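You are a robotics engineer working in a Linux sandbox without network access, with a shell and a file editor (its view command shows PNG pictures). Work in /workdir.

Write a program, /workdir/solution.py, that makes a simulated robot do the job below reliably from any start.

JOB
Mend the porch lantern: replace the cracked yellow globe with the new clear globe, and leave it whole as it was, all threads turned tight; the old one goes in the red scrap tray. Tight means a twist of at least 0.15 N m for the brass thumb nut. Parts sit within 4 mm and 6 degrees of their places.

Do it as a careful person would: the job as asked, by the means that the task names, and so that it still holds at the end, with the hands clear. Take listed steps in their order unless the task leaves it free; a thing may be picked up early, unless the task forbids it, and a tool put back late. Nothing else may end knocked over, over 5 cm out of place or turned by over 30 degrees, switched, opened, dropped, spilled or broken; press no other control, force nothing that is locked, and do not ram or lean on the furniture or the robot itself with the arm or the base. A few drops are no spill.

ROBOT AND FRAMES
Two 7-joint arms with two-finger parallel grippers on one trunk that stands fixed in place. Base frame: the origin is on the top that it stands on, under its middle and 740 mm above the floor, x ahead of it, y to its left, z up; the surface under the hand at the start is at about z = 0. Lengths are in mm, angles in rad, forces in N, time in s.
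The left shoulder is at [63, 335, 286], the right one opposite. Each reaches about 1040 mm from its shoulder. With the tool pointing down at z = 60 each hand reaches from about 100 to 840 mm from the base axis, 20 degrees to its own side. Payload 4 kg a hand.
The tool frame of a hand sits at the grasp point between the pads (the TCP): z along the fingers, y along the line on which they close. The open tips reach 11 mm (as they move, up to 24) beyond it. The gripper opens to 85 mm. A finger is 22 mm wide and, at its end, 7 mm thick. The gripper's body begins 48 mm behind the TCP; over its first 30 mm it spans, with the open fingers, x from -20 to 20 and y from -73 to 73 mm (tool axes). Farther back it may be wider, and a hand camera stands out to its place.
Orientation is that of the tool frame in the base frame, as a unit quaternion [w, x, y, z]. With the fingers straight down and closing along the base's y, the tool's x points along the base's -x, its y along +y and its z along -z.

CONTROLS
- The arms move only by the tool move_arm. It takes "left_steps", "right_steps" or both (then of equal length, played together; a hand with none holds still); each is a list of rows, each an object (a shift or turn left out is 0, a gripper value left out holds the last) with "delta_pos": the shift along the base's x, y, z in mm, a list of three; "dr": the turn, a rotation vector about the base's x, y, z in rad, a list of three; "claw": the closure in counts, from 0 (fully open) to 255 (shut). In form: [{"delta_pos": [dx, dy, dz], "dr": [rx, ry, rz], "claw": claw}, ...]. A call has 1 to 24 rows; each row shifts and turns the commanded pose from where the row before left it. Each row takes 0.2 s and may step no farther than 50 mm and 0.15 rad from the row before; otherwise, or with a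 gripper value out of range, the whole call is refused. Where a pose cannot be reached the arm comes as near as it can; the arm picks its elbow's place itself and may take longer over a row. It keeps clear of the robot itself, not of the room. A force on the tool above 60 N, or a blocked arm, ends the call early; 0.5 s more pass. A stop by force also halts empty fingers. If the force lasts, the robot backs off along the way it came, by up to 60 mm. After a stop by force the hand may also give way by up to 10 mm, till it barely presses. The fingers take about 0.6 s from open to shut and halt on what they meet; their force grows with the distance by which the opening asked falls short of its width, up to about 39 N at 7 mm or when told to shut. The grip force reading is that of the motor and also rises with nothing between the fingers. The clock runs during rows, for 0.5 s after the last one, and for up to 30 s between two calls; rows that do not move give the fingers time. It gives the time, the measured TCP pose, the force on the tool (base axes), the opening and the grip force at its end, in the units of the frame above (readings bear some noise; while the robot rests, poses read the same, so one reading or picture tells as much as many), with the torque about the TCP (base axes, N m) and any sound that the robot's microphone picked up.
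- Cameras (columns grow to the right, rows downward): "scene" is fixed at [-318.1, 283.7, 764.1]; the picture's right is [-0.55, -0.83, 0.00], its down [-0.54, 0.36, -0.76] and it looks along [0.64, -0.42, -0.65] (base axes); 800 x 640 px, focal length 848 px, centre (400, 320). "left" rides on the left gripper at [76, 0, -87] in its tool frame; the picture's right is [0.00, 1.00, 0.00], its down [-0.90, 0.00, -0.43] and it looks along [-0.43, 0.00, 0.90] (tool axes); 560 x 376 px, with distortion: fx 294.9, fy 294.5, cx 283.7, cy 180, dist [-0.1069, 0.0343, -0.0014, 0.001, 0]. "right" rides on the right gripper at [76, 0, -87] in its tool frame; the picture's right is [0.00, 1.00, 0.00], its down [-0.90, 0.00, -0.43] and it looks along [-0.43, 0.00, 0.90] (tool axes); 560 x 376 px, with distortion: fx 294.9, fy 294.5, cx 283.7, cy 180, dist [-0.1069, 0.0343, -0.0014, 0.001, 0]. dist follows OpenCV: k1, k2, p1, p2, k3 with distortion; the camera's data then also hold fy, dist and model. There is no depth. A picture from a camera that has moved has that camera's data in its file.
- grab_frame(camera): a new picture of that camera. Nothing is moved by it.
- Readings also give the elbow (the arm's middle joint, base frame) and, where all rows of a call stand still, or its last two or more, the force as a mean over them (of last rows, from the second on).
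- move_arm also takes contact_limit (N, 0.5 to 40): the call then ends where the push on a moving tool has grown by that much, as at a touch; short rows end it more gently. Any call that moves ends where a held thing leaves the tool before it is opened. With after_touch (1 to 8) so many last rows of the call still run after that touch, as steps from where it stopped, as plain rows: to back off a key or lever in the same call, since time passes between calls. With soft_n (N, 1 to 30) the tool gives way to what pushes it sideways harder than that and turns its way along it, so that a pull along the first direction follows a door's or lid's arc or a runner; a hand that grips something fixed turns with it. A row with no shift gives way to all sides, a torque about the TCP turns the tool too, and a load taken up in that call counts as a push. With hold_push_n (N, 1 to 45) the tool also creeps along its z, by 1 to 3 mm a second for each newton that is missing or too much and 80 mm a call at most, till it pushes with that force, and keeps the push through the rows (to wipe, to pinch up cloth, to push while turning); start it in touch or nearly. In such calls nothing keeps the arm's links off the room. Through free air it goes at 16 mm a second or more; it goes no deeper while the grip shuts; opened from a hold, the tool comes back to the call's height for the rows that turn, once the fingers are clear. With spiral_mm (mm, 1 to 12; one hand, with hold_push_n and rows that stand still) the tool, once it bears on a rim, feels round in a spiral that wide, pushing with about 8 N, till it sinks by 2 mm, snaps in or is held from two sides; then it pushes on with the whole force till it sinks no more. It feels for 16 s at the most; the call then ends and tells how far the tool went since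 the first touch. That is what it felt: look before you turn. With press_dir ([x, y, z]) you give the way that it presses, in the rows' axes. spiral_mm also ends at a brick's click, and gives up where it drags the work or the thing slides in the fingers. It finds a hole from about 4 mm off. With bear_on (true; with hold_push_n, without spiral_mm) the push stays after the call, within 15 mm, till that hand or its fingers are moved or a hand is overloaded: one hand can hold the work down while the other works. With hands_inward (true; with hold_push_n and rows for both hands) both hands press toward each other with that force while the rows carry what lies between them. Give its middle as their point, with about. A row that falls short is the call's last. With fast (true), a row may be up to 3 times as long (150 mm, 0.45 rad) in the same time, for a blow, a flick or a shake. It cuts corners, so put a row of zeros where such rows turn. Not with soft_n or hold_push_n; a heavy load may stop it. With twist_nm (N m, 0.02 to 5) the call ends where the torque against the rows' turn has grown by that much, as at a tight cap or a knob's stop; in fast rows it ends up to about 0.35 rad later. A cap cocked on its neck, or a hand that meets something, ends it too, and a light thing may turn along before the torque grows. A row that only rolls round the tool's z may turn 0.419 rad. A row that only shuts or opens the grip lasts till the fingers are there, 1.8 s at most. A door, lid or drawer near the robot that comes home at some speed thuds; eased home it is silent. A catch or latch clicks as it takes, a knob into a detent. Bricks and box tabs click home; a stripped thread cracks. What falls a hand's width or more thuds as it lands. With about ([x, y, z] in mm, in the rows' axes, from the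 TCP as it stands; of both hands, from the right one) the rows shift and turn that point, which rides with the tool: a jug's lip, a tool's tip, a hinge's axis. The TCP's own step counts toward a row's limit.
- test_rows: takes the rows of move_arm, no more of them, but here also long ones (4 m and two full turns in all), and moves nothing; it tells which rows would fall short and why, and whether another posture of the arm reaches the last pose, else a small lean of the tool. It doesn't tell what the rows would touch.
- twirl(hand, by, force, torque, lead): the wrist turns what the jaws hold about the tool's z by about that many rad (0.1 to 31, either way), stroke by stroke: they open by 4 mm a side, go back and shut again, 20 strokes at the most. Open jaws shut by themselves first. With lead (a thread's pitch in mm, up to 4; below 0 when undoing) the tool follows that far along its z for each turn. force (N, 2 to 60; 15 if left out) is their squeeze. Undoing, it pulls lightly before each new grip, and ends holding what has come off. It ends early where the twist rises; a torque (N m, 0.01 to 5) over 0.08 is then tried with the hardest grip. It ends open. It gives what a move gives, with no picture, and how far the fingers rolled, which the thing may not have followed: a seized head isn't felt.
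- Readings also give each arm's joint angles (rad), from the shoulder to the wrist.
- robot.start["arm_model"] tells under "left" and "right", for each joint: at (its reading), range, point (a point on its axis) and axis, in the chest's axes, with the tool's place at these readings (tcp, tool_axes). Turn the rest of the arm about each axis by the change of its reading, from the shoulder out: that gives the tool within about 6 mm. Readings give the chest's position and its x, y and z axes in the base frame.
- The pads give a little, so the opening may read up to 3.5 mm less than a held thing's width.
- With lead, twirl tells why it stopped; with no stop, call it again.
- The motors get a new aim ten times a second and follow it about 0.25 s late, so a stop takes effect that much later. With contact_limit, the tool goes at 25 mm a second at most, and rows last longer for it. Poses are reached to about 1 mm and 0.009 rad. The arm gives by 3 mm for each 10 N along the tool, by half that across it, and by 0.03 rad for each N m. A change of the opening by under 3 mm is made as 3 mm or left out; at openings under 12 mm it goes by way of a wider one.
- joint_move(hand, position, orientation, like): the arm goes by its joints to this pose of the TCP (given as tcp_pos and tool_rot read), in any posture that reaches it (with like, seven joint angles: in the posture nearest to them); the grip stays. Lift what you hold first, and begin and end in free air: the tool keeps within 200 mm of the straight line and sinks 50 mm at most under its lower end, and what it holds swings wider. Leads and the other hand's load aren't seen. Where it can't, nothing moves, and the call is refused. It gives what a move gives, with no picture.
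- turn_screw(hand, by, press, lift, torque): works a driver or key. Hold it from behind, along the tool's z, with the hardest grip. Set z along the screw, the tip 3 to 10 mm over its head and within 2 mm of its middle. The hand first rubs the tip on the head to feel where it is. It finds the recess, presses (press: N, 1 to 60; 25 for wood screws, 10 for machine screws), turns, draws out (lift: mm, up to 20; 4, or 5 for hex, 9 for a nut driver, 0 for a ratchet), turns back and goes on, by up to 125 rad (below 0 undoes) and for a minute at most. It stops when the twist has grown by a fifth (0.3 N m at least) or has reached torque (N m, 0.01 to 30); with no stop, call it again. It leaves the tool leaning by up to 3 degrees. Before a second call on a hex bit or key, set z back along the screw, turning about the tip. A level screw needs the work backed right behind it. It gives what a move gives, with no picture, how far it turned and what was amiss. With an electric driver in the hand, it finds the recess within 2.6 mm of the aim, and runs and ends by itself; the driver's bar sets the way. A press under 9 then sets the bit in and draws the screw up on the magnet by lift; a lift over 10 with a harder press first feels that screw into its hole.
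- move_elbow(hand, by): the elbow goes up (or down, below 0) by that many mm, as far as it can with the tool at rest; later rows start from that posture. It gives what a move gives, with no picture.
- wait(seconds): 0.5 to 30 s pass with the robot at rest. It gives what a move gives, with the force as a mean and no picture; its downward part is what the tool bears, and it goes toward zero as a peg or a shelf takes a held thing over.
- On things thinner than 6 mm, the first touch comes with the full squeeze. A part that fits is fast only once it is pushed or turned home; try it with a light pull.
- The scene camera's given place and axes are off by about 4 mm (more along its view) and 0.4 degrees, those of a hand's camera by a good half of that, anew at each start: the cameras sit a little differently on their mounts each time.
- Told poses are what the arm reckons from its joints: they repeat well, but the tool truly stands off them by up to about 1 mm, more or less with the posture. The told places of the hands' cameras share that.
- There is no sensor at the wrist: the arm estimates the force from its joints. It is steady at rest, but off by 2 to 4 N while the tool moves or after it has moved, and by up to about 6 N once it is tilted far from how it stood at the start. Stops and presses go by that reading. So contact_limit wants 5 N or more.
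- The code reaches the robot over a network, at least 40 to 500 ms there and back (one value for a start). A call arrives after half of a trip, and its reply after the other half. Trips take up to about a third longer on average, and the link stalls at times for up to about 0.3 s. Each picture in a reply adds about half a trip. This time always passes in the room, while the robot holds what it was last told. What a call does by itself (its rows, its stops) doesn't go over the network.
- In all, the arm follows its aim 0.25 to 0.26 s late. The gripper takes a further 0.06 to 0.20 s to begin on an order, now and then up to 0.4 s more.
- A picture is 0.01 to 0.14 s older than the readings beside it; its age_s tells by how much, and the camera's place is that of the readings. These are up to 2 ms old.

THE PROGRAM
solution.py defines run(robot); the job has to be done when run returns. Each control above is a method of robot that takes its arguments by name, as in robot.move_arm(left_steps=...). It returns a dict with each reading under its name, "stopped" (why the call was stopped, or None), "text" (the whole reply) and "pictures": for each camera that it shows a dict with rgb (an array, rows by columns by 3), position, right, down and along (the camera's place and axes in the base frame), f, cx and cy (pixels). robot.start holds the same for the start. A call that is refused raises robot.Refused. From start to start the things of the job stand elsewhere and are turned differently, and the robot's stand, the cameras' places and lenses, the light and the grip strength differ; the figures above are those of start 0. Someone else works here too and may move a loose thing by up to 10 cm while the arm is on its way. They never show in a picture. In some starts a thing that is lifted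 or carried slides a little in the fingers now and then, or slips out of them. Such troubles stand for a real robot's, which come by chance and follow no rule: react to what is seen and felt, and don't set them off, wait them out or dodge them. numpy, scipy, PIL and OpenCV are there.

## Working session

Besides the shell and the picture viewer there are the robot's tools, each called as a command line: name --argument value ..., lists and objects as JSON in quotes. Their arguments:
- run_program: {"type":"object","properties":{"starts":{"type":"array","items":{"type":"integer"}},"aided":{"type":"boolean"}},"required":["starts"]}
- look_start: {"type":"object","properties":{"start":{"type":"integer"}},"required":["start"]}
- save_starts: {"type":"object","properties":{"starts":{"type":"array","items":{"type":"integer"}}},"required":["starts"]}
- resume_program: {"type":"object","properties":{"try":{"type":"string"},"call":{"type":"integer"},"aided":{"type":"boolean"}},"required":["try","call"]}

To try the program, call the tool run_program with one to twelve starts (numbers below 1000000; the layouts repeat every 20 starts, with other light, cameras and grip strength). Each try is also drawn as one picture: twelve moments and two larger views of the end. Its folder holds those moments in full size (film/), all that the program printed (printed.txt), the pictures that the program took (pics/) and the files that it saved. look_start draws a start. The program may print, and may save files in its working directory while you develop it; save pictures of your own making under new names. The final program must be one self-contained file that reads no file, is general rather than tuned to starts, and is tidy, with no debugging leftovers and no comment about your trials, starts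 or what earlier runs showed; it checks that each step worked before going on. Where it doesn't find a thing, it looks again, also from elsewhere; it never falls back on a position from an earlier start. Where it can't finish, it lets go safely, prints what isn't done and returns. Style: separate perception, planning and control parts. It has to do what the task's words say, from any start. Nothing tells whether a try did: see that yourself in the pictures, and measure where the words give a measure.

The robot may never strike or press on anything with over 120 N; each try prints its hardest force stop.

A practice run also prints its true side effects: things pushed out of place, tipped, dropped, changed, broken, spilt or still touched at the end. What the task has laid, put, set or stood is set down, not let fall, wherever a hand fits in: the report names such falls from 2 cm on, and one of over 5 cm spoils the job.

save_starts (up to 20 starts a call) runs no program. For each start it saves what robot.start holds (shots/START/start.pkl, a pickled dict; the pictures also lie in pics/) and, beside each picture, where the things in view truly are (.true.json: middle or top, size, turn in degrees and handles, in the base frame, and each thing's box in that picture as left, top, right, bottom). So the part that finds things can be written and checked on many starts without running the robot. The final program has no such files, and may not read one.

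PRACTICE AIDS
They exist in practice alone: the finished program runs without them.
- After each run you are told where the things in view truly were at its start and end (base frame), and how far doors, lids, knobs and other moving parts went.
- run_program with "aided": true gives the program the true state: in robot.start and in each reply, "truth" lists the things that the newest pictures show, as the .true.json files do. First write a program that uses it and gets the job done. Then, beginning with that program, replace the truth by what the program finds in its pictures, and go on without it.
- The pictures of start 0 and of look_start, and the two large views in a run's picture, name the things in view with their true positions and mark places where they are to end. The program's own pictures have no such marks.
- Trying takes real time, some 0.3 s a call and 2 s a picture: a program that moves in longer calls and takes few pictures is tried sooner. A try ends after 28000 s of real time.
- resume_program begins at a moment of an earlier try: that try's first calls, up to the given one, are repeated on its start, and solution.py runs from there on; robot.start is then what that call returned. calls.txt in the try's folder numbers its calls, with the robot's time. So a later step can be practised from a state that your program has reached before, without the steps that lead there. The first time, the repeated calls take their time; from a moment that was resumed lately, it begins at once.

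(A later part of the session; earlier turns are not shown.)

```bash
cd /workdir && for r in 006_start0 006_start2 006_start8 006_start6; do echo == $r; tail -45 runs/$r/log.txt | cut -c1-260; done
```

```text
== 006_start0
  #54 161.9s(1051) rm [290.9, -40.4, 203.5] h-3.09 [ 2 -2] F [-3.0, -1.2, 0.6] Tz 0.09 op 26.1 39 q3,7 0.0 2.3 {'contact_limit': 6.0} ['stopped in row 4 (right hand): TOUCH']
PROBE brass thumb nut [ 0. -2.] foot [291.6 -37.7 178.5] True
  #55 pic right base[289, -47, 91]/-109/0 clea[248, -177, 38]/119/0 hood[290, -44, 161]/-91/0 nut[290, -41, 193]/153/0 crac[291, -44, 110]/-104/0 tray[290, 155, 15]/-90/0
  #56 162.8s(1058) rm [290.7, -40.8, 215.2] h-3.09 [ 2 -2] F [-0.3, -0.5, -1.0] Tz 0.03 op 26.1 39 q3,7 0.0 2.3  
  #57 163.6s(1062) rm [290.9, -39.0, 215.3] h-3.08 [ 2 -4] F [-1.3, 0.1, -1.4] Tz 0.04 op 26.1 38 q3,7 0.0 2.3  
  #58 164.4s(1067) rm [291.4, -39.1, 209.9] h-3.09 [ 2 -4] F [-1.6, 0.1, -1.1] Tz 0.03 op 26.1 39 q3,7 0.0 2.3  
  #59 165.2s(1071) rm [290.3, -38.3, 209.9] h-3.09 [ 2 -4] F [-1.3, -0.7, -1.2] Tz 0.05 op 26.1 39 q3,7 0.0 2.3  
  #60 166.0s(1075) rm [290.4, -38.3, 210.0] h-3.09 [ 2 -2] F [-1.4, -0.7, -1.2] Tz 0.04 op 26.1 39 q3,7 0.0 2.3  
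  #61 166.8s(1079) rm [291.6, -39.3, 210.6] h-3.09 [ 2 -2] F [-1.8, -1.5, -0.4] Tz -0.02 op 26.1 39 q3,7 0.0 2.3  
  #62 168.2s(1087) rm [291.2, -39.1, 203.6] h-3.09 [ 2 -4] F [-1.8, 0.3, 0.6] Tz 0.01 op 26.1 39 q3,7 0.0 2.3 {'contact_limit': 6.0} ['stopped in row 4 (right hand): TOUCH']
PROBE brass thumb nut [0. 0.] foot [291.9 -36.4 178.6] True
  #63 pic right base[289, -47, 91]/-109/0 clea[248, -177, 38]/119/0 hood[290, -44, 161]/-91/0 nut[291, -39, 193]/153/0 crac[291, -44, 110]/-104/0 tray[290, 155, 15]/-90/0
  #64 169.1s(1094) rm [291.4, -39.2, 214.9] h-3.09 [ 2 -2] F [-1.7, -1.4, -1.1] Tz -0.11 op 26.1 39 q3,7 0.0 2.3  
  #65 169.9s(1098) rm [291.6, -38.8, 208.8] h-3.09 [ 2 -4] F [-2.2, -1.2, -0.3] Tz -0.03 op 26.1 40 q3,7 0.0 2.3  
  #66 170.7s(1101) rm [291.6, -38.7, 209.0] h-3.09 [ 2 -2] F [-2.4, -1.3, -0.3] Tz -0.04 op 26.1 39 q3,7 0.0 2.3  
  #67 171.5s(1105) rm [290.6, -38.3, 208.9] h-3.09 [ 2 -2] F [-1.0, -2.1, -0.8] Tz -0.02 op 26.1 39 q3,7 -0.0 2.3  
  #68 172.3s(1109) rm [290.7, -38.3, 209.0] h-3.09 [ 2 -2] F [-1.2, -2.3, -0.8] Tz -0.02 op 26.1 39 q3,7 -0.0 2.3  
  #69 173.6s(1117) rm [290.7, -38.4, 201.7] h-3.09 [ 2 -4] F [-2.7, -1.0, 1.2] Tz 0.09 op 26.1 39 q3,7 -0.0 2.3 {'contact_limit': 6.0} ['stopped in row 4 (right hand): TOUCH']
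  #70 183.4s(1192) rm [293.3, -38.5, 200.9] h-2.20 [4 0] F [0.2, -1.8, 13.3] Tz 0.05 op 25.5 39 q3,7 1.0 -2.7 {'hold_push_n': 12, 'twist_nm': 0.3} 
  #71 pic right base[289, -47, 91]/-109/0 clea[248, -177, 38]/119/0 hood[290, -44, 161]/-91/0 nut[293, -39, 193]/-152/0 crac[291, -44, 110]/-104/0 tray[290, 155, 15]/-90/0
  #72 185.0s(1203) rm [293.2, -38.2, 200.8] h-2.20 [4 0] F [-0.2, -1.2, 1.7] Tz 0.02 op 36.3 0 q3,7 1.0 -2.7  
  #73 189.9s(1231) rm [291.3, -38.6, 198.4] h-3.08 [2 6] F [-1.5, -1.0, -1.1] Tz -0.06 op 36.0 0 q3,7 -1.7 1.3  ['heard: thud']
  #74 191.2s(1240) rm [291.3, -40.2, 198.2] h-3.09 [ 4 -4] F [-0.2, -4.5, 2.2] Tz -0.05 op 5.7 38 q3,7 -1.7 1.3  
  #75 199.3s(1314) rm [289.1, -31.5, 198.6] h0.80 [-1 19] F [-2.5, 1.7, 0.4] Tz 0.04 op 5.7 38 q3,7 -1.1 -0.6 {'hold_push_n': 12, 'twist_nm': 0.3} ['stopped in row 7 (right hand): the torque grew by the amount asked']
  #76 pic right base[289, -28, 92]/-139/1 clea[248, -177, 38]/119/0 hood[292, -27, 162]/6/1 nut[178, -88, 11]/-135/162 crac[292, -27, 111]/-134/1 tray[290, 155, 15]/-90/0
STOPPED after -2.396320318624193
  #77 201.1s(1333) rw [289.2, -31.5, 198.6] h0.80 [-1 19] F [-2.5, 1.7, 0.5] Tz 0.05 op 5.7 38 q3,7 -1.1 -0.6 {'seconds': 1} 
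  #78 202.2s(1341) rm [289.4, -33.1, 198.6] h0.80 [-1 17] F [-1.6, -0.1, 0.5] Tz 0.11 op 36.0 0 q3,7 -1.1 -0.6  
  #79 203.8s(1348) rw [289.3, -33.1, 198.5] h0.80 [-1 19] F [-1.5, 0.0, 0.5] Tz 0.1 op 36.0 0 q3,7 -1.1 -0.6 {'seconds': 1} 
  #80 pic right base[289, -26, 91]/-139/0 clea[248, -177, 38]/119/0 hood[290, -23, 161]/5/0 nut[178, -88, 11]/-135/162 crac[291, -24, 110]/-134/0 tray[290, 155, 15]/-90/0
  #81 212.3s(1421) rj [289.9, -31.1, 198.2] h2.89 [ 4 -2] F [1.3, -1.1, -2.9] Tz 0.01 op 36.9 2 q3,7 0.0 2.0  
  #82 213.9s(1439) rm [287.7, -32.4, 197.6] h2.90 [-4 -3] F [-1.3, -2.3, -1.0] Tz -0.07 op 0.0 31 q3,7 0.0 2.0  
  #83 217.6s(1471) rm [283.7, -34.1, 185.2] h2.41 [-5 -2] F [-3.1, -2.6, 2.1] Tz 0.15 op 0.0 31 q3,7 0.1 1.5 {'hold_push_n': 25, 'twist_nm': 0.3} ['stopped in row 11 (right hand): the torque grew by the amount asked']
  #84 pic right base[293, -14, 96]/-143/6 clea[248, -177, 38]/119/0 hood[302, -5, 166]/-86/3 nut[178, -88, 11]/-135/162 crac[297, -10, 114]/-115/6 tray[290, 155, 15]/-90/0
  #85 218.8s(1487) rw [283.7, -34.1, 185.1] h2.41 [-4  0] F [-3.1, -2.5, 1.6] Tz 0.14 op 0.0 30 q3,7 0.1 1.5 {'seconds': 0.5} 
  #86 220.0s(1498) rm [284.3, -33.3, 187.5] h2.41 [-3  3] F [-3.0, -5.7, 4.2] Tz 0.08 op 36.3 0 q3,7 0.1 1.5  
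  #87 pic right base[299, -8, 100]/-143/11 clea[248, -177, 38]/119/0 hood[313, 5, 168]/-87/2 nut[178, -88, 11]/-135/162 crac[304, -2, 117]/-115/11 tray[290, 155, 15]/-90/0
  #88 221.0s(1510) rm [283.8, -33.9, 197.7] h2.41 [-7 -2] F [-3.1, -3.7, -1.2] Tz 0.09 op 36.3 0 q3,7 0.1 1.5  
  #89 222.3s(1522) rm [283.9, -33.7, 197.3] h2.41 [-7 -2] F [-2.4, -3.1, 0.3] Tz 0.13 op 0.0 29 q3,7 0.1 1.5  
  #90 225.3s(1549) rm [280.7, -32.3, 184.6] h1.81 [-13  15] F [-12.5, -7.1, 23.7] Tz 0.08 op 0.0 29 q3,7 0.2 1.0 {'hold_push_n': 25, 'twist_nm': 0.45} 
  #91 pic right base[294, -12, 97]/-149/7 clea[248, -177, 38]/119/0 hood[306, -6, 166]/-91/3 nut[178, -88, 11]/-135/162 crac[298, -8, 115]/-122/7 tray[290, 155, 15]/-90/0
  #92 226.7s(1564) rw [280.7, -32.3, 184.6] h1.81 [-12  17] F [-12.5, -7.0, 23.6] Tz 0.05 op 0.0 29 q3,7 0.2 1.0 {'seconds': 0.5} 
  #93 229.0s(1586) rm [282.1, -34.2, 184.2] h1.81 [-13  13] F [1.4, -2.5, -0.7] Tz -0.07 op 36.3 2 q3,7 0.2 1.0  
  #94 pic right base[279, -16, 93]/-150/3 clea[248, -177, 38]/119/0 hood[277, -12, 163]/56/4 nut[178, -88, 11]/-135/162 crac[279, -15, 112]/-121/3 tray[290, 155, 15]/-90/0
  #95 230.0s(1594) rm [286.1, -33.4, 187.3] h1.80 [ 3 -2] F [1.3, -2.7, 0.2] Tz 0.01 op 36.3 2 q3,7 0.2 1.0  
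== 006_start2
  #51 160.7s(940) rm [258.5, -37.1, 215.9] h-3.01 [2 4] F [-0.2, 0.1, -2.3] Tz -0.15 op 25.6 28 q3,7 -0.0 2.3  
  #52 161.5s(944) rm [258.5, -39.7, 214.8] h-3.01 [0 2] F [-0.6, -0.2, -1.7] Tz 0.07 op 25.6 29 q3,7 -0.0 2.3  
  #53 162.3s(947) rm [258.9, -40.0, 210.1] h-3.01 [0 2] F [-0.2, 0.1, 0.3] Tz 0.11 op 25.6 29 q3,7 -0.0 2.3  
  #54 163.2s(951) rm [257.5, -40.0, 209.7] h-3.01 [0 2] F [-0.3, 0.5, 0.2] Tz 0.11 op 25.6 29 q3,7 -0.0 2.3  
  #55 164.0s(954) rm [258.8, -39.3, 209.8] h-3.01 [0 2] F [-1.0, 0.0, 0.1] Tz 0.13 op 25.6 29 q3,7 -0.0 2.3  
  #56 164.8s(958) rm [258.6, -40.3, 210.5] h-3.01 [0 2] F [-0.5, 0.5, -0.1] Tz 0.06 op 25.6 28 q3,7 -0.0 2.3  
  #57 166.2s(967) rm [258.5, -40.6, 202.1] h-3.01 [0 2] F [-1.3, -0.1, 1.0] Tz 0.22 op 25.6 29 q3,7 -0.0 2.3 {'contact_limit': 6.0} ['stopped in row 3 (right hand): TOUCH']
PROBE brass thumb nut [0. 0.] foot [260.5 -39.1 177.1] True
  #58 pic right base[256, -44, 91]/-116/0 clea[193, -197, 38]/62/0 hood[256, -41, 161]/20/0 nut[260, -40, 193]/165/0 crac[260, -39, 110]/-116/0 tray[290, 155, 15]/-90/0
  #59 167.2s(974) rm [258.3, -40.0, 215.1] h-3.01 [0 2] F [-0.1, 0.3, -2.6] Tz 0.03 op 25.6 29 q3,7 -0.0 2.3  
  #60 168.1s(978) rm [258.6, -39.4, 209.6] h-3.01 [0 2] F [-0.4, -0.3, 0.1] Tz 0.25 op 25.6 29 q3,7 -0.0 2.3  
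  #61 169.5s(986) rm [258.6, -39.7, 202.1] h-3.01 [0 2] F [-1.5, 0.2, -0.4] Tz 0.15 op 25.6 29 q3,7 -0.0 2.3 {'contact_limit': 6.0} ['stopped in row 4 (right hand): TOUCH']
  #62 178.1s(1055) rm [257.5, -41.1, 198.6] h-2.13 [-1 -3] F [-4.7, -6.8, 11.0] Tz 0.15 op 25.6 29 q3,7 0.8 -2.8 {'hold_push_n': 12, 'twist_nm': 0.4} 
  #63 pic right base[257, -43, 91]/-116/0 clea[193, -197, 38]/62/0 hood[258, -40, 161]/19/0 nut[258, -39, 190]/-140/0 crac[260, -39, 110]/-116/0 tray[290, 155, 15]/-90/0
  #64 180.2s(1069) rm [257.0, -42.3, 197.9] h-2.13 [0 0] F [-0.8, -0.6, -1.0] Tz 0.2 op 36.4 0 q3,7 0.8 -2.8  
  #65 185.3s(1089) rm [258.2, -40.1, 199.8] h-3.01 [-4  2] F [-0.1, -1.4, 1.4] Tz 0.02 op 36.4 0 q3,7 -1.6 1.3  
  #66 186.3s(1094) rm [258.4, -40.6, 199.7] h-3.01 [-4 -2] F [-0.8, -3.5, 2.3] Tz 0.06 op 26.0 29 q3,7 -1.6 1.3  
  #67 196.1s(1167) rm [258.0, -40.2, 197.0] h-2.13 [3 4] F [-3.3, -2.8, 9.4] Tz 0.01 op 25.6 29 q3,7 0.1 -3.1 {'hold_push_n': 12, 'twist_nm': 0.4} 
  #68 pic right base[256, -43, 91]/-116/0 clea[193, -197, 38]/62/0 hood[258, -40, 161]/61/0 nut[258, -40, 189]/-87/0 crac[260, -39, 110]/-116/0 tray[290, 155, 15]/-90/0
  #69 198.0s(1178) rm [258.0, -40.3, 197.1] h-2.13 [3 4] F [-2.3, 1.1, 0.5] Tz 0.0 op 35.6 0 q3,7 0.1 -3.1  
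  #70 203.4s(1200) rm [258.9, -39.4, 198.2] h-3.01 [2 0] F [-0.7, -0.1, -1.1] Tz 0.22 op 35.6 0 q3,7 -1.8 1.2  
  #71 204.5s(1206) rm [258.5, -40.2, 198.5] h-3.02 [ 0 -4] F [-1.0, -2.3, -0.1] Tz 0.25 op 25.6 29 q3,7 -1.8 1.2  
  #72 213.1s(1269) rm [257.8, -40.2, 196.6] h-2.13 [-5  4] F [-4.5, -4.3, 14.4] Tz 0.02 op 25.6 29 q3,7 0.0 -3.1 {'hold_push_n': 12, 'twist_nm': 0.4} 
  #73 pic right base[256, -43, 91]/-117/0 clea[193, -197, 38]/62/0 hood[258, -40, 160]/164/0 nut[257, -41, 188]/-38/0 crac[260, -39, 110]/-116/0 tray[290, 155, 15]/-90/0
  #74 215.1s(1285) rm [257.9, -40.2, 196.6] h-2.13 [-2  3] F [-1.4, 0.9, 1.2] Tz 0.08 op 35.6 0 q3,7 0.1 -3.0  
  #75 220.2s(1311) rm [258.7, -39.4, 197.4] h-3.01 [0 2] F [-2.4, -0.3, -0.1] Tz -0.03 op 35.6 0 q3,7 -1.8 1.2  
  #76 221.5s(1316) rm [258.3, -40.5, 197.2] h-3.01 [ 0 -2] F [-2.2, -2.4, 0.4] Tz -0.02 op 25.2 29 q3,7 -1.8 1.2  
  #77 233.6s(1431) rm [256.7, -39.4, 196.8] h-2.13 [0 4] F [-4.1, -4.3, 17.6] Tz 0.09 op 25.2 29 q3,7 0.1 -3.1 {'hold_push_n': 12, 'twist_nm': 0.4} 
  #78 pic right base[254, -43, 91]/-123/0 clea[193, -197, 38]/62/0 hood[256, -41, 160]/-132/0 nut[256, -40, 187]/14/0 crac[260, -39, 110]/-116/0 tray[290, 155, 15]/-90/0
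  #79 235.3s(1447) rm [256.8, -39.5, 196.8] h-2.13 [0 4] F [-0.5, 0.8, -0.5] Tz 0.1 op 36.4 0 q3,7 0.1 -3.1  
  #80 240.5s(1488) rm [258.3, -40.4, 195.1] h-3.01 [-4  0] F [-1.4, -2.4, -0.5] Tz 0.02 op 38.4 17 q3,7 -1.7 1.2  
  #81 241.9s(1496) rm [258.1, -40.2, 195.0] h-3.01 [-4 -2] F [-1.7, -2.9, -0.7] Tz 0.02 op 38.4 28 q3,7 -1.7 1.2  
  #82 252.8s(1585) rm [257.4, -38.5, 193.6] h-2.12 [-2  3] F [-5.6, -2.1, 10.2] Tz 0.04 op 38.4 28 q3,7 0.1 -3.1 {'hold_push_n': 12, 'twist_nm': 0.4} 
  #83 pic right base[254, -42, 91]/-123/0 clea[193, -197, 38]/62/0 hood[257, -40, 161]/-140/5 nut[256, -40, 187]/13/0 crac[260, -39, 110]/-116/0 tray[290, 155, 15]/-90/0
  #84 254.8s(1602) rm [257.3, -38.6, 193.7] h-2.12 [-4  3] F [-2.7, -0.2, -1.0] Tz 0.01 op 38.0 18 q3,7 0.1 -3.1  
  #85 260.0s(1645) rm [258.8, -39.7, 195.7] h-3.03 [-4  2] F [-1.7, 0.1, -0.4] Tz 0.0 op 42.0 0 q3,7 -1.8 1.2  ['stopped in row 14 (right hand): the held thing left the tool']
  #86 261.2s(1655) rm [259.0, -39.5, 196.7] h-3.03 [-2  4] F [-1.6, 0.5, 1.7] Tz -0.1 op 25.6 30 q3,7 -1.8 1.2  
  #87 263.6s(1680) rm [258.3, -41.4, 196.8] h2.30 [ 2 -1] F [-0.3, -0.8, 0.1] Tz 0.16 op 25.6 28 q3,7 -1.6 0.4 {'hold_push_n': 12, 'twist_nm': 0.4} ['stopped in row 3 (right hand): the torque grew by the amount asked']
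  #88 pic right base[255, -42, 91]/-121/0 clea[193, -197, 38]/62/0 hood[256, -40, 160]/125/0 nut[256, -40, 187]/-40/0 crac[260, -39, 110]/-116/0 tray[290, 155, 15]/-90/0
STOPPED after -0.9657447830588879
  #89 265.4s(1698) rw [258.3, -41.4, 196.8] h2.30 [ 2 -1] F [0.5, -0.8, 0.0] Tz 0.15 op 25.6 29 q3,7 -1.6 0.4 {'seconds': 1} 
  #90 266.4s(1705) rm [258.2, -41.4, 197.0] h2.30 [ 2 -1] F [-0.8, -0.7, -0.8] Tz 0.14 op 36.9 0 q3,7 -1.6 0.4  
  #91 268.1s(1710) rw [258.3, -41.4, 196.8] h2.30 [ 2 -1] F [-1.0, -0.7, -0.9] Tz 0.15 op 36.9 0 q3,7 -1.6 0.4 {'seconds': 1} 
  #92 pic right base[255, -42, 91]/-121/0 clea[193, -197, 38]/62/0 hood[256, -40, 161]/125/0 nut[256, -40, 187]/-40/0 crac[260, -39, 110]/-116/0 tray[290, 155, 15]/-90/0
  #93 270.4s(1727) rj [249.7, -45.7, 194.6] h2.45 [ 23 -83] F [-1.0, -0.3, 0.8] Tz 0.12 op 53.2 0 q3,7 -1.4 0.6  ['stops so far: 1, the hardest at 69 N', 'stopped (right hand): the force on the tool passed its limit at 69 N (the readings are from after the sto
== 006_start8
PROBE brass thumb nut [0. 0.] foot [372.2 -39.6 181.9] True
  #86 pic right base[369, -44, 91]/-121/0 clea[181, -29, 38]/-53/0 hood[370, -41, 161]/-121/0 nut[373, -38, 193]/-67/0 crac[371, -40, 110]/-121/0 tray[290, 155, 15]/-90/0
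  #87 335.4s(1792) rm [372.1, -37.9, 215.2] h3.05 [ 2 -2] F [-1.6, -1.8, -1.4] Tz 0.02 op 25.9 34 q3,7 -0.0 2.3  
  #88 336.1s(1796) rm [371.9, -38.2, 208.8] h3.05 [ 0 -4] F [-1.4, -0.9, -0.9] Tz 0.04 op 25.9 34 q3,7 -0.0 2.3  
  #89 336.9s(1800) rm [372.1, -38.0, 209.2] h3.05 [ 2 -2] F [-1.3, -1.0, -0.9] Tz 0.06 op 25.9 34 q3,7 -0.0 2.3  
  #90 338.0s(1806) rm [372.4, -37.9, 206.7] h3.05 [ 2 -2] F [-1.5, -0.7, 1.0] Tz 0.0 op 25.9 34 q3,7 -0.0 2.3 {'contact_limit': 6.0} ['stopped in row 2 (right hand): TOUCH']
  #91 350.0s(1906) rm [374.8, -38.8, 206.0] h-2.35 [9 4] F [0.7, -3.5, 10.7] Tz 0.05 op 25.9 34 q3,7 1.2 -2.5 {'hold_push_n': 12, 'twist_nm': 0.2} 
  #92 pic right base[369, -43, 91]/-121/0 clea[181, -29, 38]/-53/0 hood[370, -41, 161]/-121/0 nut[376, -38, 193]/-16/0 crac[371, -40, 110]/-121/0 tray[290, 155, 15]/-90/0
  #93 351.5s(1916) rm [374.9, -38.7, 206.0] h-2.35 [6 0] F [-1.1, -1.0, 0.4] Tz 0.01 op 35.9 0 q3,7 1.1 -2.5  
  #94 356.5s(1936) rm [373.1, -37.9, 199.0] h3.05 [-4  4] F [-0.9, -1.0, 0.1] Tz -0.01 op 35.9 0 q3,7 -1.6 1.4  ['heard: thud']
  #95 357.7s(1942) rm [372.5, -39.9, 198.7] h3.05 [ 2 -6] F [-0.4, -3.9, 1.3] Tz 0.07 op 5.7 33 q3,7 -1.6 1.4  
  #96 367.4s(2019) rm [375.6, -35.3, 196.8] h-2.34 [14 13] F [2.7, 4.4, 12.5] Tz 0.01 op 5.7 33 q3,7 0.0 -3.1 {'hold_push_n': 12, 'twist_nm': 0.2} 
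  #97 pic right base[375, -36, 91]/-142/0 clea[181, -29, 38]/-53/0 hood[377, -34, 161]/-140/1 nut[436, 217, 11]/129/180 crac[378, -33, 110]/-142/0 tray[286, 156, 15]/-90/0
  #98 369.1s(2031) rm [375.6, -35.3, 196.7] h-2.34 [13 14] F [-0.7, 0.1, 0.8] Tz -0.04 op 35.9 0 q3,7 0.1 -3.1  
  #99 374.4s(2067) rm [371.8, -36.1, 196.7] h3.06 [ 4 10] F [-1.2, 4.4, 0.5] Tz 0.09 op 36.5 2 q3,7 -1.6 1.4  
  #100 375.4s(2075) rm [372.1, -34.0, 198.9] h3.06 [ 0 10] F [-0.8, 5.6, 4.5] Tz 0.02 op 20.8 34 q3,7 -1.6 1.4  
  #101 377.9s(2095) rm [374.5, -43.5, 198.3] h2.16 [ -1 -15] F [0.0, -4.0, 1.0] Tz 0.07 op 20.8 34 q3,7 -1.4 0.7 {'hold_push_n': 12, 'twist_nm': 0.2} ['stopped in row 3 (right hand): the torque grew by the amount asked']
  #102 pic right base[369, -56, 93]/178/2 clea[181, -29, 38]/-53/0 hood[372, -53, 163]/147/7 nut[436, 217, 11]/129/180 crac[372, -56, 111]/178/2 tray[286, 156, 15]/-90/0
STOPPED after -0.884037215133834
  #103 379.6s(2110) rw [374.3, -43.2, 198.4] h2.16 [ -1 -15] F [-0.3, -3.9, 0.6] Tz 0.1 op 20.8 34 q3,7 -1.4 0.7 {'seconds': 1} 
  #104 380.6s(2116) rm [374.1, -41.0, 198.2] h2.16 [ -1 -15] F [-0.8, -0.7, 1.3] Tz 0.02 op 35.9 0 q3,7 -1.3 0.7  
  #105 382.1s(2121) rw [374.2, -41.1, 198.3] h2.16 [ -1 -15] F [-0.7, -0.8, 1.3] Tz 0.02 op 35.9 0 q3,7 -1.3 0.6 {'seconds': 1} 
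  #106 pic right base[369, -59, 91]/177/0 clea[181, -29, 38]/-53/0 hood[372, -59, 161]/146/0 nut[436, 217, 11]/129/180 crac[372, -60, 110]/177/0 tray[286, 156, 15]/-90/0
  #107 387.4s(2161) rj [372.9, -43.4, 198.4] h2.75 [-4 -1] F [-4.7, -2.0, -0.2] Tz -0.08 op 36.5 30 q3,7 -0.0 2.0  
  #108 388.7s(2172) rm [373.9, -47.1, 198.1] h2.74 [-3 -5] F [-2.9, -2.4, -0.5] Tz 0.04 op 20.8 34 q3,7 -0.0 2.0  ['stopped in row 1 (right hand): the held thing left the tool']
  #109 393.7s(2215) rm [374.5, -48.0, 197.1] h2.15 [-8 -7] F [-6.6, -9.2, 25.4] Tz 0.19 op 20.8 34 q3,7 0.1 1.5 {'hold_push_n': 25, 'twist_nm': 0.3} 
  #110 pic right base[365, -54, 92]/172/1 clea[181, -29, 38]/-53/0 hood[369, -53, 162]/-34/4 nut[436, 217, 11]/129/180 crac[368, -53, 110]/-133/1 tray[286, 156, 15]/-90/0
  #111 394.9s(2227) rw [374.0, -48.2, 197.0] h2.15 [-7 -5] F [-5.9, -9.4, 25.6] Tz 0.12 op 20.8 34 q3,7 0.1 1.5 {'seconds': 0.5} 
  #112 396.7s(2242) rm [373.6, -50.0, 196.1] h2.15 [-8 -2] F [-0.6, -0.2, 1.3] Tz 0.07 op 35.9 0 q3,7 0.1 1.5  
  #113 pic right base[364, -55, 91]/171/0 clea[181, -29, 38]/-53/0 hood[366, -56, 161]/-34/0 nut[436, 217, 11]/129/180 crac[367, -54, 110]/-134/0 tray[286, 156, 15]/-90/0
  #114 397.6s(2250) rm [374.6, -47.7, 193.9] h2.15 [-10 -10] F [-2.6, -5.6, 15.7] Tz -0.01 op 37.5 4 q3,7 0.1 1.4  
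  #115 398.8s(2261) rm [372.8, -47.4, 196.7] h2.15 [ -8 -14] F [-7.7, -8.3, 21.8] Tz 0.04 op 20.8 34 q3,7 0.1 1.4  
  #116 402.3s(2296) rm [373.6, -48.2, 197.2] h1.55 [-9 -6] F [-6.1, -10.8, 27.6] Tz 0.2 op 20.8 33 q3,7 0.2 0.9 {'hold_push_n': 25, 'twist_nm': 0.45} 
  #117 pic right base[362, -52, 92]/168/1 clea[181, -29, 38]/-53/0 hood[366, -51, 162]/-69/4 nut[436, 217, 11]/129/180 crac[364, -52, 110]/-137/1 tray[286, 156, 15]/-90/0
  #118 403.5s(2309) rw [373.5, -48.3, 197.1] h1.55 [-10  -4] F [-6.4, -10.3, 27.3] Tz 0.1 op 20.8 34 q3,7 0.2 0.9 {'seconds': 0.5} 
  #119 405.4s(2324) rm [372.6, -50.2, 196.3] h1.55 [-11  -8] F [-1.0, -0.9, 1.2] Tz 0.05 op 35.9 0 q3,7 0.2 0.9  
  #120 pic right base[361, -53, 91]/168/0 clea[181, -29, 38]/-53/0 hood[363, -53, 161]/-69/0 nut[436, 217, 11]/129/180 crac[363, -53, 110]/-137/0 tray[286, 156, 15]/-90/0
  #121 406.3s(2331) rm [374.4, -47.6, 193.8] h1.55 [-14   0] F [-3.8, -6.5, 17.9] Tz 0.09 op 37.3 3 q3,7 0.2 0.9  
  #122 407.5s(2343) rm [372.0, -45.8, 196.6] h1.55 [-13  -1] F [-7.3, -4.2, 22.2] Tz 0.05 op 20.8 33 q3,7 0.2 0.9  
  #123 410.4s(2373) rm [374.7, -48.8, 196.8] h0.95 [-9  0] F [-4.4, -11.2, 25.4] Tz 0.05 op 20.5 34 q3,7 0.3 0.4 {'hold_push_n': 25, 'twist_nm': 0.7} 
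  #124 pic right base[361, -51, 92]/167/1 clea[181, -29, 38]/-53/0 hood[364, -51, 162]/-102/8 nut[436, 217, 11]/129/180 crac[363, -52, 110]/-138/1 tray[286, 156, 15]/-90/0
  #125 411.6s(2385) rw [374.7, -48.7, 196.8] h0.95 [-9  0] F [-4.4, -11.1, 25.5] Tz 0.05 op 20.5 34 q3,7 0.3 0.4 {'seconds': 0.5} 
  #126 413.6s(2399) rm [374.4, -50.5, 195.9] h0.95 [-10  -3] F [-1.0, 0.1, -0.8] Tz 0.03 op 35.9 0 q3,7 0.3 0.4  
  #127 pic right base[361, -52, 91]/167/0 clea[181, -29, 38]/-53/0 hood[363, -52, 161]/-101/0 nut[436, 217, 11]/129/180 crac[362, -53, 110]/-138/0 tray[286, 156, 15]/-90/0
  #128 414.7s(2407) rm [372.4, -46.4, 192.1] h0.95 [-14   6] F [-5.8, -6.8, 15.2] Tz 0.14 op 38.1 4 q3,7 0.3 0.4  
== 006_start6
  #33 130.3s(646) rj [330.5, 40.9, 250.3] h-3.04 [ 2 -2] F [-0.6, -0.9, -0.1] Tz -0.21 op 25.5 42 q3,7 -0.0 2.3  
  #34 pic right base[330, 40, 91]/-113/0 clea[254, -126, 38]/-82/0 hood[331, 42, 161]/-113/0 nut[331, 41, 233]/141/17 crac[331, 43, 110]/-113/0 tray[290, 255, 15]/-90/0
held brass thumb nut [-2.06 -1.16 25.  ] 0.38
  #35 pic right base[330, 40, 91]/-113/0 clea[254, -126, 38]/-82/0 hood[331, 42, 161]/-113/0 nut[331, 41, 233]/141/17 crac[331, 43, 110]/-113/0 tray[290, 255, 15]/-90/0
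seen [331.   40.5   0. ] 0.66
  #36 133.4s(664) rm [326.7, 41.1, 215.0] h-3.04 [4 0] F [0.1, -1.4, -1.0] Tz 0.17 op 25.5 42 q3,7 -0.0 2.3  
  #37 134.6s(670) rm [327.1, 41.2, 209.5] h-3.04 [ 2 -2] F [-0.1, -1.3, 0.6] Tz 0.13 op 25.5 42 q3,7 -0.0 2.3  
  #38 135.7s(678) rm [327.3, 41.4, 209.9] h-3.04 [ 4 -2] F [-0.1, -1.2, 0.3] Tz 0.13 op 25.5 42 q3,7 -0.0 2.3  
  #39 137.2s(688) rm [327.9, 42.0, 207.9] h-3.04 [ 2 -2] F [-0.4, -1.4, 1.1] Tz 0.03 op 25.5 42 q3,7 -0.0 2.3 {'contact_limit': 6.0} ['stopped in row 2 (right hand): TOUCH']
PROBE brass thumb nut [-1.5  0. ] foot [330.1  41.  182.9] True
  #40 pic right base[330, 40, 91]/-113/0 clea[254, -126, 38]/-82/0 hood[331, 42, 161]/-113/0 nut[328, 42, 191]/140/17 crac[331, 43, 110]/-113/0 tray[290, 255, 15]/-90/0
  #41 139.0s(701) rm [327.7, 41.7, 214.8] h-3.04 [4 0] F [0.3, -1.0, -0.9] Tz -0.21 op 25.5 42 q3,7 -0.0 2.3  
  #42 140.2s(705) rm [328.9, 41.4, 214.8] h-3.04 [ 2 -2] F [-0.4, -0.6, -0.7] Tz -0.19 op 25.5 42 q3,7 -0.0 2.3  
  #43 141.3s(711) rm [328.8, 41.6, 209.8] h-3.04 [ 2 -2] F [-0.3, -0.8, 0.0] Tz -0.07 op 25.5 42 q3,7 -0.0 2.3  
  #44 142.7s(719) rm [328.7, 41.7, 208.0] h-3.04 [ 2 -2] F [-0.3, -0.9, 1.4] Tz -0.06 op 25.5 41 q3,7 -0.0 2.3 {'contact_limit': 6.0} ['stopped in row 2 (right hand): TOUCH']
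PROBE brass thumb nut [0. 0.] foot [330.9  40.7 183. ] True
  #45 pic right base[330, 40, 91]/-113/0 clea[254, -126, 38]/-82/0 hood[331, 42, 161]/-113/0 nut[329, 42, 191]/140/17 crac[331, 43, 110]/-113/0 tray[290, 255, 15]/-90/0
  #46 144.5s(732) rm [328.5, 41.5, 214.9] h-3.04 [4 0] F [0.1, -1.0, -1.4] Tz -0.21 op 25.5 42 q3,7 -0.0 2.3  
  #47 145.6s(738) rm [328.7, 41.5, 208.7] h-3.04 [ 2 -2] F [0.3, -0.7, 0.4] Tz 0.03 op 25.5 41 q3,7 -0.0 2.3  
  #48 147.1s(749) rm [328.9, 42.1, 208.1] h-3.04 [ 2 -2] F [0.3, -0.9, 1.1] Tz 0.07 op 25.5 42 q3,7 -0.0 2.3 {'contact_limit': 6.0} ['stopped in row 2 (right hand): TOUCH']
  #49 156.0s(833) rm [330.7, 40.5, 207.4] h-2.16 [ 3 -5] F [-0.2, -4.9, 12.1] Tz -0.14 op 25.5 42 q3,7 1.2 -2.5 {'hold_push_n': 12, 'twist_nm': 0.25} 
  #50 pic right base[330, 40, 91]/-114/0 clea[254, -126, 38]/-82/0 hood[331, 42, 161]/-113/0 nut[331, 41, 190]/-169/12 crac[331, 43, 110]/-113/0 tray[290, 255, 15]/-90/0
  #51 158.6s(854) rm [330.5, 40.6, 207.4] h-2.16 [ 0 -4] F [0.7, -0.5, 1.1] Tz -0.12 op 36.5 0 q3,7 1.2 -2.5  
  #52 164.0s(871) rm [329.3, 41.8, 199.8] h-3.04 [4 2] F [-0.2, -0.2, 0.7] Tz -0.03 op 36.5 0 q3,7 -1.5 1.5  
  #53 165.4s(878) rm [329.2, 41.9, 199.4] h-3.04 [ 4 -2] F [-0.2, 0.0, 0.9] Tz 0.0 op 25.5 41 q3,7 -1.5 1.4  
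  #54 174.3s(950) rm [330.4, 40.3, 197.6] h-2.16 [4 2] F [-1.3, -4.6, 11.9] Tz -0.07 op 25.5 42 q3,7 0.0 -3.1 {'hold_push_n': 12, 'twist_nm': 0.25} 
  #55 pic right base[330, 40, 91]/-114/0 clea[254, -126, 38]/-82/0 hood[331, 42, 161]/-113/0 nut[331, 43, 189]/-115/0 crac[331, 43, 110]/-114/0 tray[290, 255, 15]/-90/0
  #56 176.7s(964) rm [330.4, 40.1, 197.6] h-2.16 [4 2] F [-0.6, 0.1, 0.1] Tz -0.08 op 36.5 0 q3,7 0.1 -3.1  
  #57 182.5s(995) rm [328.8, 42.1, 197.5] h-3.04 [4 2] F [0.0, -0.7, 2.1] Tz -0.03 op 36.5 0 q3,7 -1.5 1.5  
  #58 183.8s(1001) rm [328.9, 42.0, 197.2] h-3.04 [2 4] F [0.5, -0.6, 2.2] Tz -0.04 op 26.1 42 q3,7 -1.5 1.5  
  #59 193.2s(1088) rm [333.5, 39.8, 196.8] h-0.90 [ 5 -3] F [-0.8, 0.5, 0.8] Tz -0.04 op 26.1 41 q3,7 -0.4 -2.0 {'hold_push_n': 12, 'twist_nm': 0.25} ['stopped in row 11 (right hand): the torque grew by the amount asked']
  #60 pic right base[330, 40, 91]/-114/0 clea[254, -126, 38]/-82/0 hood[332, 43, 160]/-20/0 nut[331, 42, 189]/8/0 crac[331, 42, 110]/-114/0 tray[290, 255, 15]/-90/0
STOPPED after 2.144674991560911
  #61 195.9s(1114) rw [333.5, 39.8, 196.8] h-0.90 [ 5 -3] F [-0.5, 0.1, 0.8] Tz -0.02 op 26.1 42 q3,7 -0.4 -2.0 {'seconds': 1} 
  #62 197.3s(1124) rm [333.4, 39.7, 196.7] h-0.90 [ 5 -3] F [-0.7, 0.2, 0.6] Tz 0.08 op 36.5 0 q3,7 -0.4 -2.0  
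  #63 199.3s(1130) rw [333.5, 39.8, 196.8] h-0.90 [ 5 -3] F [-0.7, 0.2, 0.6] Tz 0.09 op 36.5 0 q3,7 -0.4 -2.0 {'seconds': 1} 
  #64 pic right base[330, 40, 91]/-114/0 clea[254, -126, 38]/-82/0 hood[332, 43, 161]/-20/0 nut[331, 42, 188]/8/0 crac[331, 42, 110]/-114/0 tray[290, 255, 15]/-90/0
  #65 212.6s(1191) rj [333.2, 39.6, 197.6] h2.94 [ 0 -2] F [0.7, -0.2, 1.0] Tz -0.14 op 36.5 0 q3,7 -0.1 2.0  
  #66 214.1s(1199) rm [333.5, 41.0, 198.0] h2.94 [0 2] F [1.4, 2.7, 0.7] Tz -0.09 op 25.5 42 q3,7 -0.1 2.0  
  #67 218.2s(1234) rm [333.4, 40.3, 196.8] h2.34 [2 6] F [-6.5, -6.0, 24.6] Tz 0.0 op 25.5 42 q3,7 0.1 1.4 {'hold_push_n': 25, 'twist_nm': 0.3} 
  #68 pic right base[330, 40, 91]/-114/0 clea[254, -126, 38]/-82/0 hood[331, 43, 160]/0/0 nut[331, 42, 188]/-27/0 crac[331, 42, 110]/-114/0 tray[290, 255, 15]/-90/0
  #69 220.3s(1253) rw [333.4, 40.3, 196.8] h2.34 [2 4] F [-6.5, -5.8, 24.6] Tz -0.04 op 25.5 42 q3,7 0.1 1.4 {'seconds': 0.5} 
  #70 222.2s(1267) rm [333.3, 40.3, 196.8] h2.34 [2 6] F [-0.7, -0.6, 1.0] Tz -0.14 op 36.5 0 q3,7 0.1 1.4  
  #71 pic right base[330, 40, 91]/-114/0 clea[254, -126, 38]/-82/0 hood[331, 43, 161]/0/0 nut[331, 42, 188]/-27/0 crac[331, 42, 110]/-114/0 tray[290, 255, 15]/-90/0
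  #72 224.6s(1279) rm [333.7, 40.1, 190.8] h2.34 [-3 -1] F [-3.4, -2.0, 12.8] Tz 0.04 op 44.7 4 q3,7 0.0 1.4  
```

```bash
cd /workdir && for r in runs/027*; do echo == $r; cat $r/printed.txt | cut -c1-500; grep -n "tw=" $r/log.txt | cut -c1-200; done
```

```text
== runs/027_start112
undo grip 28 N -0.00:0.23 0.02:0.06 0.04:-0.04 0.07:-0.02 0.09:-0.04 0.12:0.12 0.14:0.08 0.17:0.21 0.19:0.23 0.22:0.07 0.24:-0.03 0.27:-0.02 0.30:0.14 0.32:0.02 0.35:0.06 0.37:0.11 0.40:0.03 0.43:0.36 0.45:0.13 0.48:0.17 0.50:0.26 0.52:0.15 0.54:-0.09 0.57:0.05 0.59:0.06
loose grip 27 N 0.00:0.12 0.02:0.06 0.05:0.13 0.07:0.08 0.10:0.06 0.13:0.01 0.15:-0.01 0.17:-0.03 0.20:0.15 0.23:0.02 0.25:0.04
92:#79 219s rm [327.8,-165.1,205.0] h-2.15 F[-3,-1,11] T0.26 o25.5/28 q0.2,-2.7 e702 ho=12.0 tw=0.3 
95:#82 235s rm [327.9,-165.4,202.3] h-2.15 F[-2,-2,12] T0.23 o25.5/28 q-0.4,-2.8 e701 ho=12.0 tw=0.3 
98:#85 254s rm [327.9,-165.1,201.0] h-2.15 F[0,-0,10] T0.29 o25.5/28 q-0.4,-2.8 e701 ho=12.0 tw=0.3 
101:#88 270s rm [328.0,-164.9,201.1] h-2.15 F[-0,-2,10] T0.17 o25.5/28 q-0.4,-2.8 e700 ho=12.0 tw=0.3 
104:#91 292s rm [327.9,-165.2,200.1] h-2.15 F[-0,1,2] T0.35 o25.8/28 q-0.4,-2.8 e699 ho=12.0 tw=0.3 r14 TWIST
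107:#94 302s rm [327.2,-165.0,201.8] h0.96 F[-2,-2,12] T0.23 o25.5/28 q-1.5,-0.4 e629 ho=12.0 tw=0.3 
110:#97 315s rm [328.5,-164.1,200.0] h-2.14 F[-1,2,11] T0.29 o25.5/28 q-0.6,-2.8 e699 ho=12.0 tw=0.3 
113:#100 333s rm [327.8,-165.6,197.5] h-2.07 F[-1,-1,0] T0.10 o25.5/28 q-0.5,-2.7 e700 ho=12.0 tw=0.3 r14 TWIST
116:#103 342s rm [329.0,-162.2,197.4] h1.05 F[-1,1,0] T0.22 o25.5/28 q-1.6,-0.5 e589 ho=12.0 tw=0.3 r15 TWIST
119:#106 350s rm [327.3,-164.5,197.1] h-0.43 F[-3,-4,13] T0.29 o25.5/28 q-0.9,-1.3 e694 ho=12.0 tw=0.3 
122:#109 357s rm [328.0,-164.5,198.4] h3.07 F[-1,0,1] T0.23 o25.5/28 q-1.8,1.4 e548 ho=12.0 tw=0.3 r1 TWIST
125:#112 362s rm [327.7,-164.6,199.6] h1.51 F[1,0,1] T0.14 o25.5/28 q-0.7,0.8 e696 ho=12.0 tw=0.3 r3 TWIST
128:#115 368s rm [328.8,-164.8,199.4] h-0.04 F[-0,-0,1] T-0.03 o25.5/28 q0.2,-0.5 e701 ho=12.0 tw=0.3 r6 TWIST
== runs/027_start118
undo grip 35 N -0.00:0.09 0.02:-0.02 0.04:-0.06 0.07:-0.01 0.10:-0.03 0.12:-0.13 0.15:-0.07 0.17:-0.09 0.20:-0.23 0.22:-0.24 0.25:-0.24 0.27:-0.15 0.30:-0.13 0.33:-0.05 0.35:-0.12 0.38:-0.16 0.40:-0.08 0.42:-0.15 0.44:-0.21 0.47:-0.18 0.49:-0.25 0.52:-0.24 0.54:-0.24 0.57:-0.29 0.59:-0.29
loose grip 35 N 0.00:-0.17 0.02:-0.15 0.05:-0.22 0.07:-0.29 0.10:-0.27 0.12:-0.23 0.14:-0.17 0.17:-0.15 0.20:-0.10 0.22:-0.07 0.25:-0.07
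91:#78 224s lm [278.3,-28.4,204.7] h2.56 F[-0,2,11] T0.12 o25.7/34 q-1.3,2.0 e607 ho=12.0 tw=0.3 
94:#81 242s lm [277.9,-28.3,202.8] h2.56 F[-3,1,13] T0.09 o25.7/35 q-0.0,2.7 e679 ho=12.0 tw=0.3 
97:#84 255s lm [278.5,-28.6,204.2] h0.48 F[-1,-1,1] T-0.04 o25.7/35 q1.3,-0.9 e625 ho=12.0 tw=0.3 r4 TWIST
100:#87 263s lm [279.1,-29.0,203.4] h-0.62 F[-1,2,10] T-0.01 o25.7/35 q0.7,-0.1 e668 ho=12.0 tw=0.3 
103:#90 276s lm [278.4,-30.0,202.0] h-1.70 F[-1,-1,2] T0.16 o26.1/35 q0.6,0.9 e670 ho=12.0 tw=0.3 r10 TWIST
106:#93 284s lm [278.6,-28.6,203.8] h-0.62 F[-2,0,12] T-0.05 o26.1/35 q1.3,0.3 e619 ho=12.0 tw=0.3 
109:#96 300s lm [278.1,-28.8,201.4] h2.56 F[-2,3,12] T0.03 o25.7/35 q0.0,2.7 e678 ho=12.0 tw=0.3 
112:#99 316s lm [277.8,-28.3,199.4] h2.57 F[-5,2,12] T0.05 o25.7/35 q0.0,2.7 e677 ho=12.0 tw=0.3 
115:#102 333s lm [278.2,-28.9,198.2] h2.56 F[-2,-1,12] T0.03 o25.7/35 q-0.0,2.7 e677 ho=12.0 tw=0.3 
118:#105 352s lm [278.2,-28.8,197.2] h2.56 F[-3,2,12] T-0.04 o25.7/35 q-0.0,2.7 e676 ho=12.0 tw=0.3 
121:#108 362s lm [278.2,-29.5,196.8] h0.75 F[0,-1,2] T-0.16 o26.1/35 q1.3,-1.1 e610 ho=12.0 tw=0.3 r3 TWIST
124:#111 370s lm [278.8,-28.4,197.0] h-0.61 F[-2,1,13] T0.03 o25.7/35 q0.6,-0.1 e670 ho=12.0 tw=0.3 
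127:#114 379s lm [276.6,-29.6,197.0] h0.36 F[1,-2,2] T-0.21 o25.7/35 q1.1,-0.8 e641 ho=12.0 tw=0.3 r4 TWIST
130:#117 384s lm [278.0,-28.6,198.3] h-0.15 F[-2,-1,3] T-0.14 o25.7/35 q0.8,-0.5 e665 ho=12.0 tw=0.3 r5 TWIST
133:#120 392s lm [278.3,-29.4,197.1] h-1.87 F[2,-1,0] T-0.05 o26.1/35 q-0.4,0.7 e671 ho=12.0 tw=0.3 r12 TWIST
== runs/027_start125
undo grip 37 N 0.00:0.04 0.02:-0.16 0.04:-0.19 0.07:-0.19 0.09:-0.23 0.11:-0.22 0.14:-0.19 0.16:-0.18 0.19:-0.16 0.22:-0.12 0.24:-0.07 0.27:0.01 0.29:-0.05 0.32:-0.02 0.34:-0.02 0.37:-0.03 0.39:0.00 0.42:0.07 0.45:0.01 0.47:-0.03 0.49:0.00 0.52:0.03 0.55:-0.05 0.57:-0.06 0.59:-0.04
loose grip 36 N 0.00:-0.03 0.02:-0.06 0.05:-0.06 0.07:-0.03 0.10:-0.03 0.12:0.00 0.14:0.01 0.17:-0.04 0.20:-0.02 0.22:-0.02 0.25:-0.02
91:#78 227s rm [317.8,-108.8,204.9] h-1.99 F[-1,-1,10] T0.12 o25.5/36 q0.7,-2.5 e695 ho=12.0 tw=0.3 
94:#81 246s rm [318.1,-108.8,203.7] h-1.99 F[-2,-1,13] T-0.08 o25.5/37 q-0.4,-2.8 e696 ho=12.0 tw=0.3 
97:#84 262s rm [318.3,-108.8,203.1] h-1.99 F[-1,-1,12] T0.23 o25.5/37 q-0.4,-2.8 e695 ho=12.0 tw=0.3 
100:#87 278s rm [317.9,-109.4,203.5] h-2.00 F[-3,-3,12] T0.12 o25.8/37 q-0.3,-2.8 e697 ho=12.0 tw=0.3 
103:#90 296s rm [318.2,-109.3,201.1] h-1.99 F[-2,-2,9] T0.00 o25.5/36 q-0.4,-2.8 e696 ho=12.0 tw=0.3 
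106:#93 316s rm [318.2,-109.2,200.3] h-1.99 F[-2,-3,12] T0.18 o25.5/37 q-0.4,-2.8 e696 ho=12.0 tw=0.3 
109:#96 333s rm [318.2,-109.0,200.7] h-1.99 F[-1,-2,13] T0.22 o25.8/37 q-0.3,-2.8 e696 ho=12.0 tw=0.3 
112:#99 342s rm [319.0,-109.1,197.1] h2.97 F[0,-0,-1] T0.00 o25.2/37 q-1.5,1.4 e600 ho=12.0 tw=0.3 r2 TWIST
115:#102 351s rm [318.6,-108.4,196.7] h1.24 F[-1,-1,0] T-0.01 o25.5/37 q-0.5,0.4 e693 ho=12.0 tw=0.3 r13 TWIST
118:#105 356s rm [319.4,-109.0,199.7] h0.21 F[0,-1,0] T-0.06 o25.5/36 q0.2,-0.4 e697 ho=12.0 tw=0.3 r4 TWIST
== runs/027_start134
undo grip 38 N 0.00:0.09 0.02:-0.15 0.04:-0.16 0.07:-0.11 0.09:-0.07 0.13:-0.04 0.15:0.00 0.17:0.05 0.20:0.01 0.22:-0.05 0.25:-0.05 0.28:-0.11 0.31:-0.04 0.33:0.04 0.35:0.04 0.38:0.04 0.40:0.07 0.43:0.05 0.45:0.06 0.48:0.07 0.50:0.07 0.53:0.07 0.55:0.07 0.58:0.08 0.60:0.05
loose grip 39 N 0.00:-0.01 0.02:-0.01 0.05:-0.02 0.07:-0.07 0.10:-0.04 0.12:0.01 0.15:0.06 0.18:0.10 0.20:0.12 0.22:0.14 0.25:0.10
92:#79 218s lm [141.5,-1.2,204.6] h2.26 F[2,4,11] T0.02 o25.6/39 q-1.1,2.2 e673 ho=12.0 tw=0.3 
95:#82 234s lm [141.4,-1.4,203.6] h2.25 F[-1,4,13] T0.06 o25.6/39 q0.2,2.8 e698 ho=12.0 tw=0.3 
98:#85 250s lm [141.6,-1.6,203.5] h2.26 F[2,2,11] T0.11 o26.0/39 q0.3,2.8 e697 ho=12.0 tw=0.3 
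101:#88 266s lm [141.2,-1.2,201.7] h2.26 F[-2,5,13] T0.02 o25.6/39 q0.3,2.8 e696 ho=12.0 tw=0.3 
104:#91 283s lm [142.0,-2.0,201.7] h2.25 F[0,4,12] T0.06 o25.6/39 q0.2,2.8 e697 ho=12.0 tw=0.3 
107:#94 299s lm [141.8,-1.6,201.0] h2.26 F[-0,3,12] T0.06 o26.0/38 q0.3,2.8 e697 ho=12.0 tw=0.3 
110:#97 314s lm [141.5,-1.3,199.6] h2.26 F[-0,4,13] T0.29 o25.6/39 q0.2,2.8 e697 ho=12.0 tw=0.3 
113:#100 323s lm [141.7,-0.9,199.5] h1.28 F[0,3,0] T-0.07 o25.6/38 q1.7,-1.6 e578 ho=12.0 tw=0.3 r1 TWIST
116:#103 328s lm [142.0,-1.4,201.1] h-0.34 F[1,0,0] T-0.14 o25.6/39 q0.6,-0.8 e695 ho=12.0 tw=0.3 r2 TWIST
119:#106 334s lm [141.2,-2.3,199.0] h-1.90 F[1,1,-1] T-0.10 o25.6/39 q-0.4,0.4 e695 ho=12.0 tw=0.3 r6 TWIST
```

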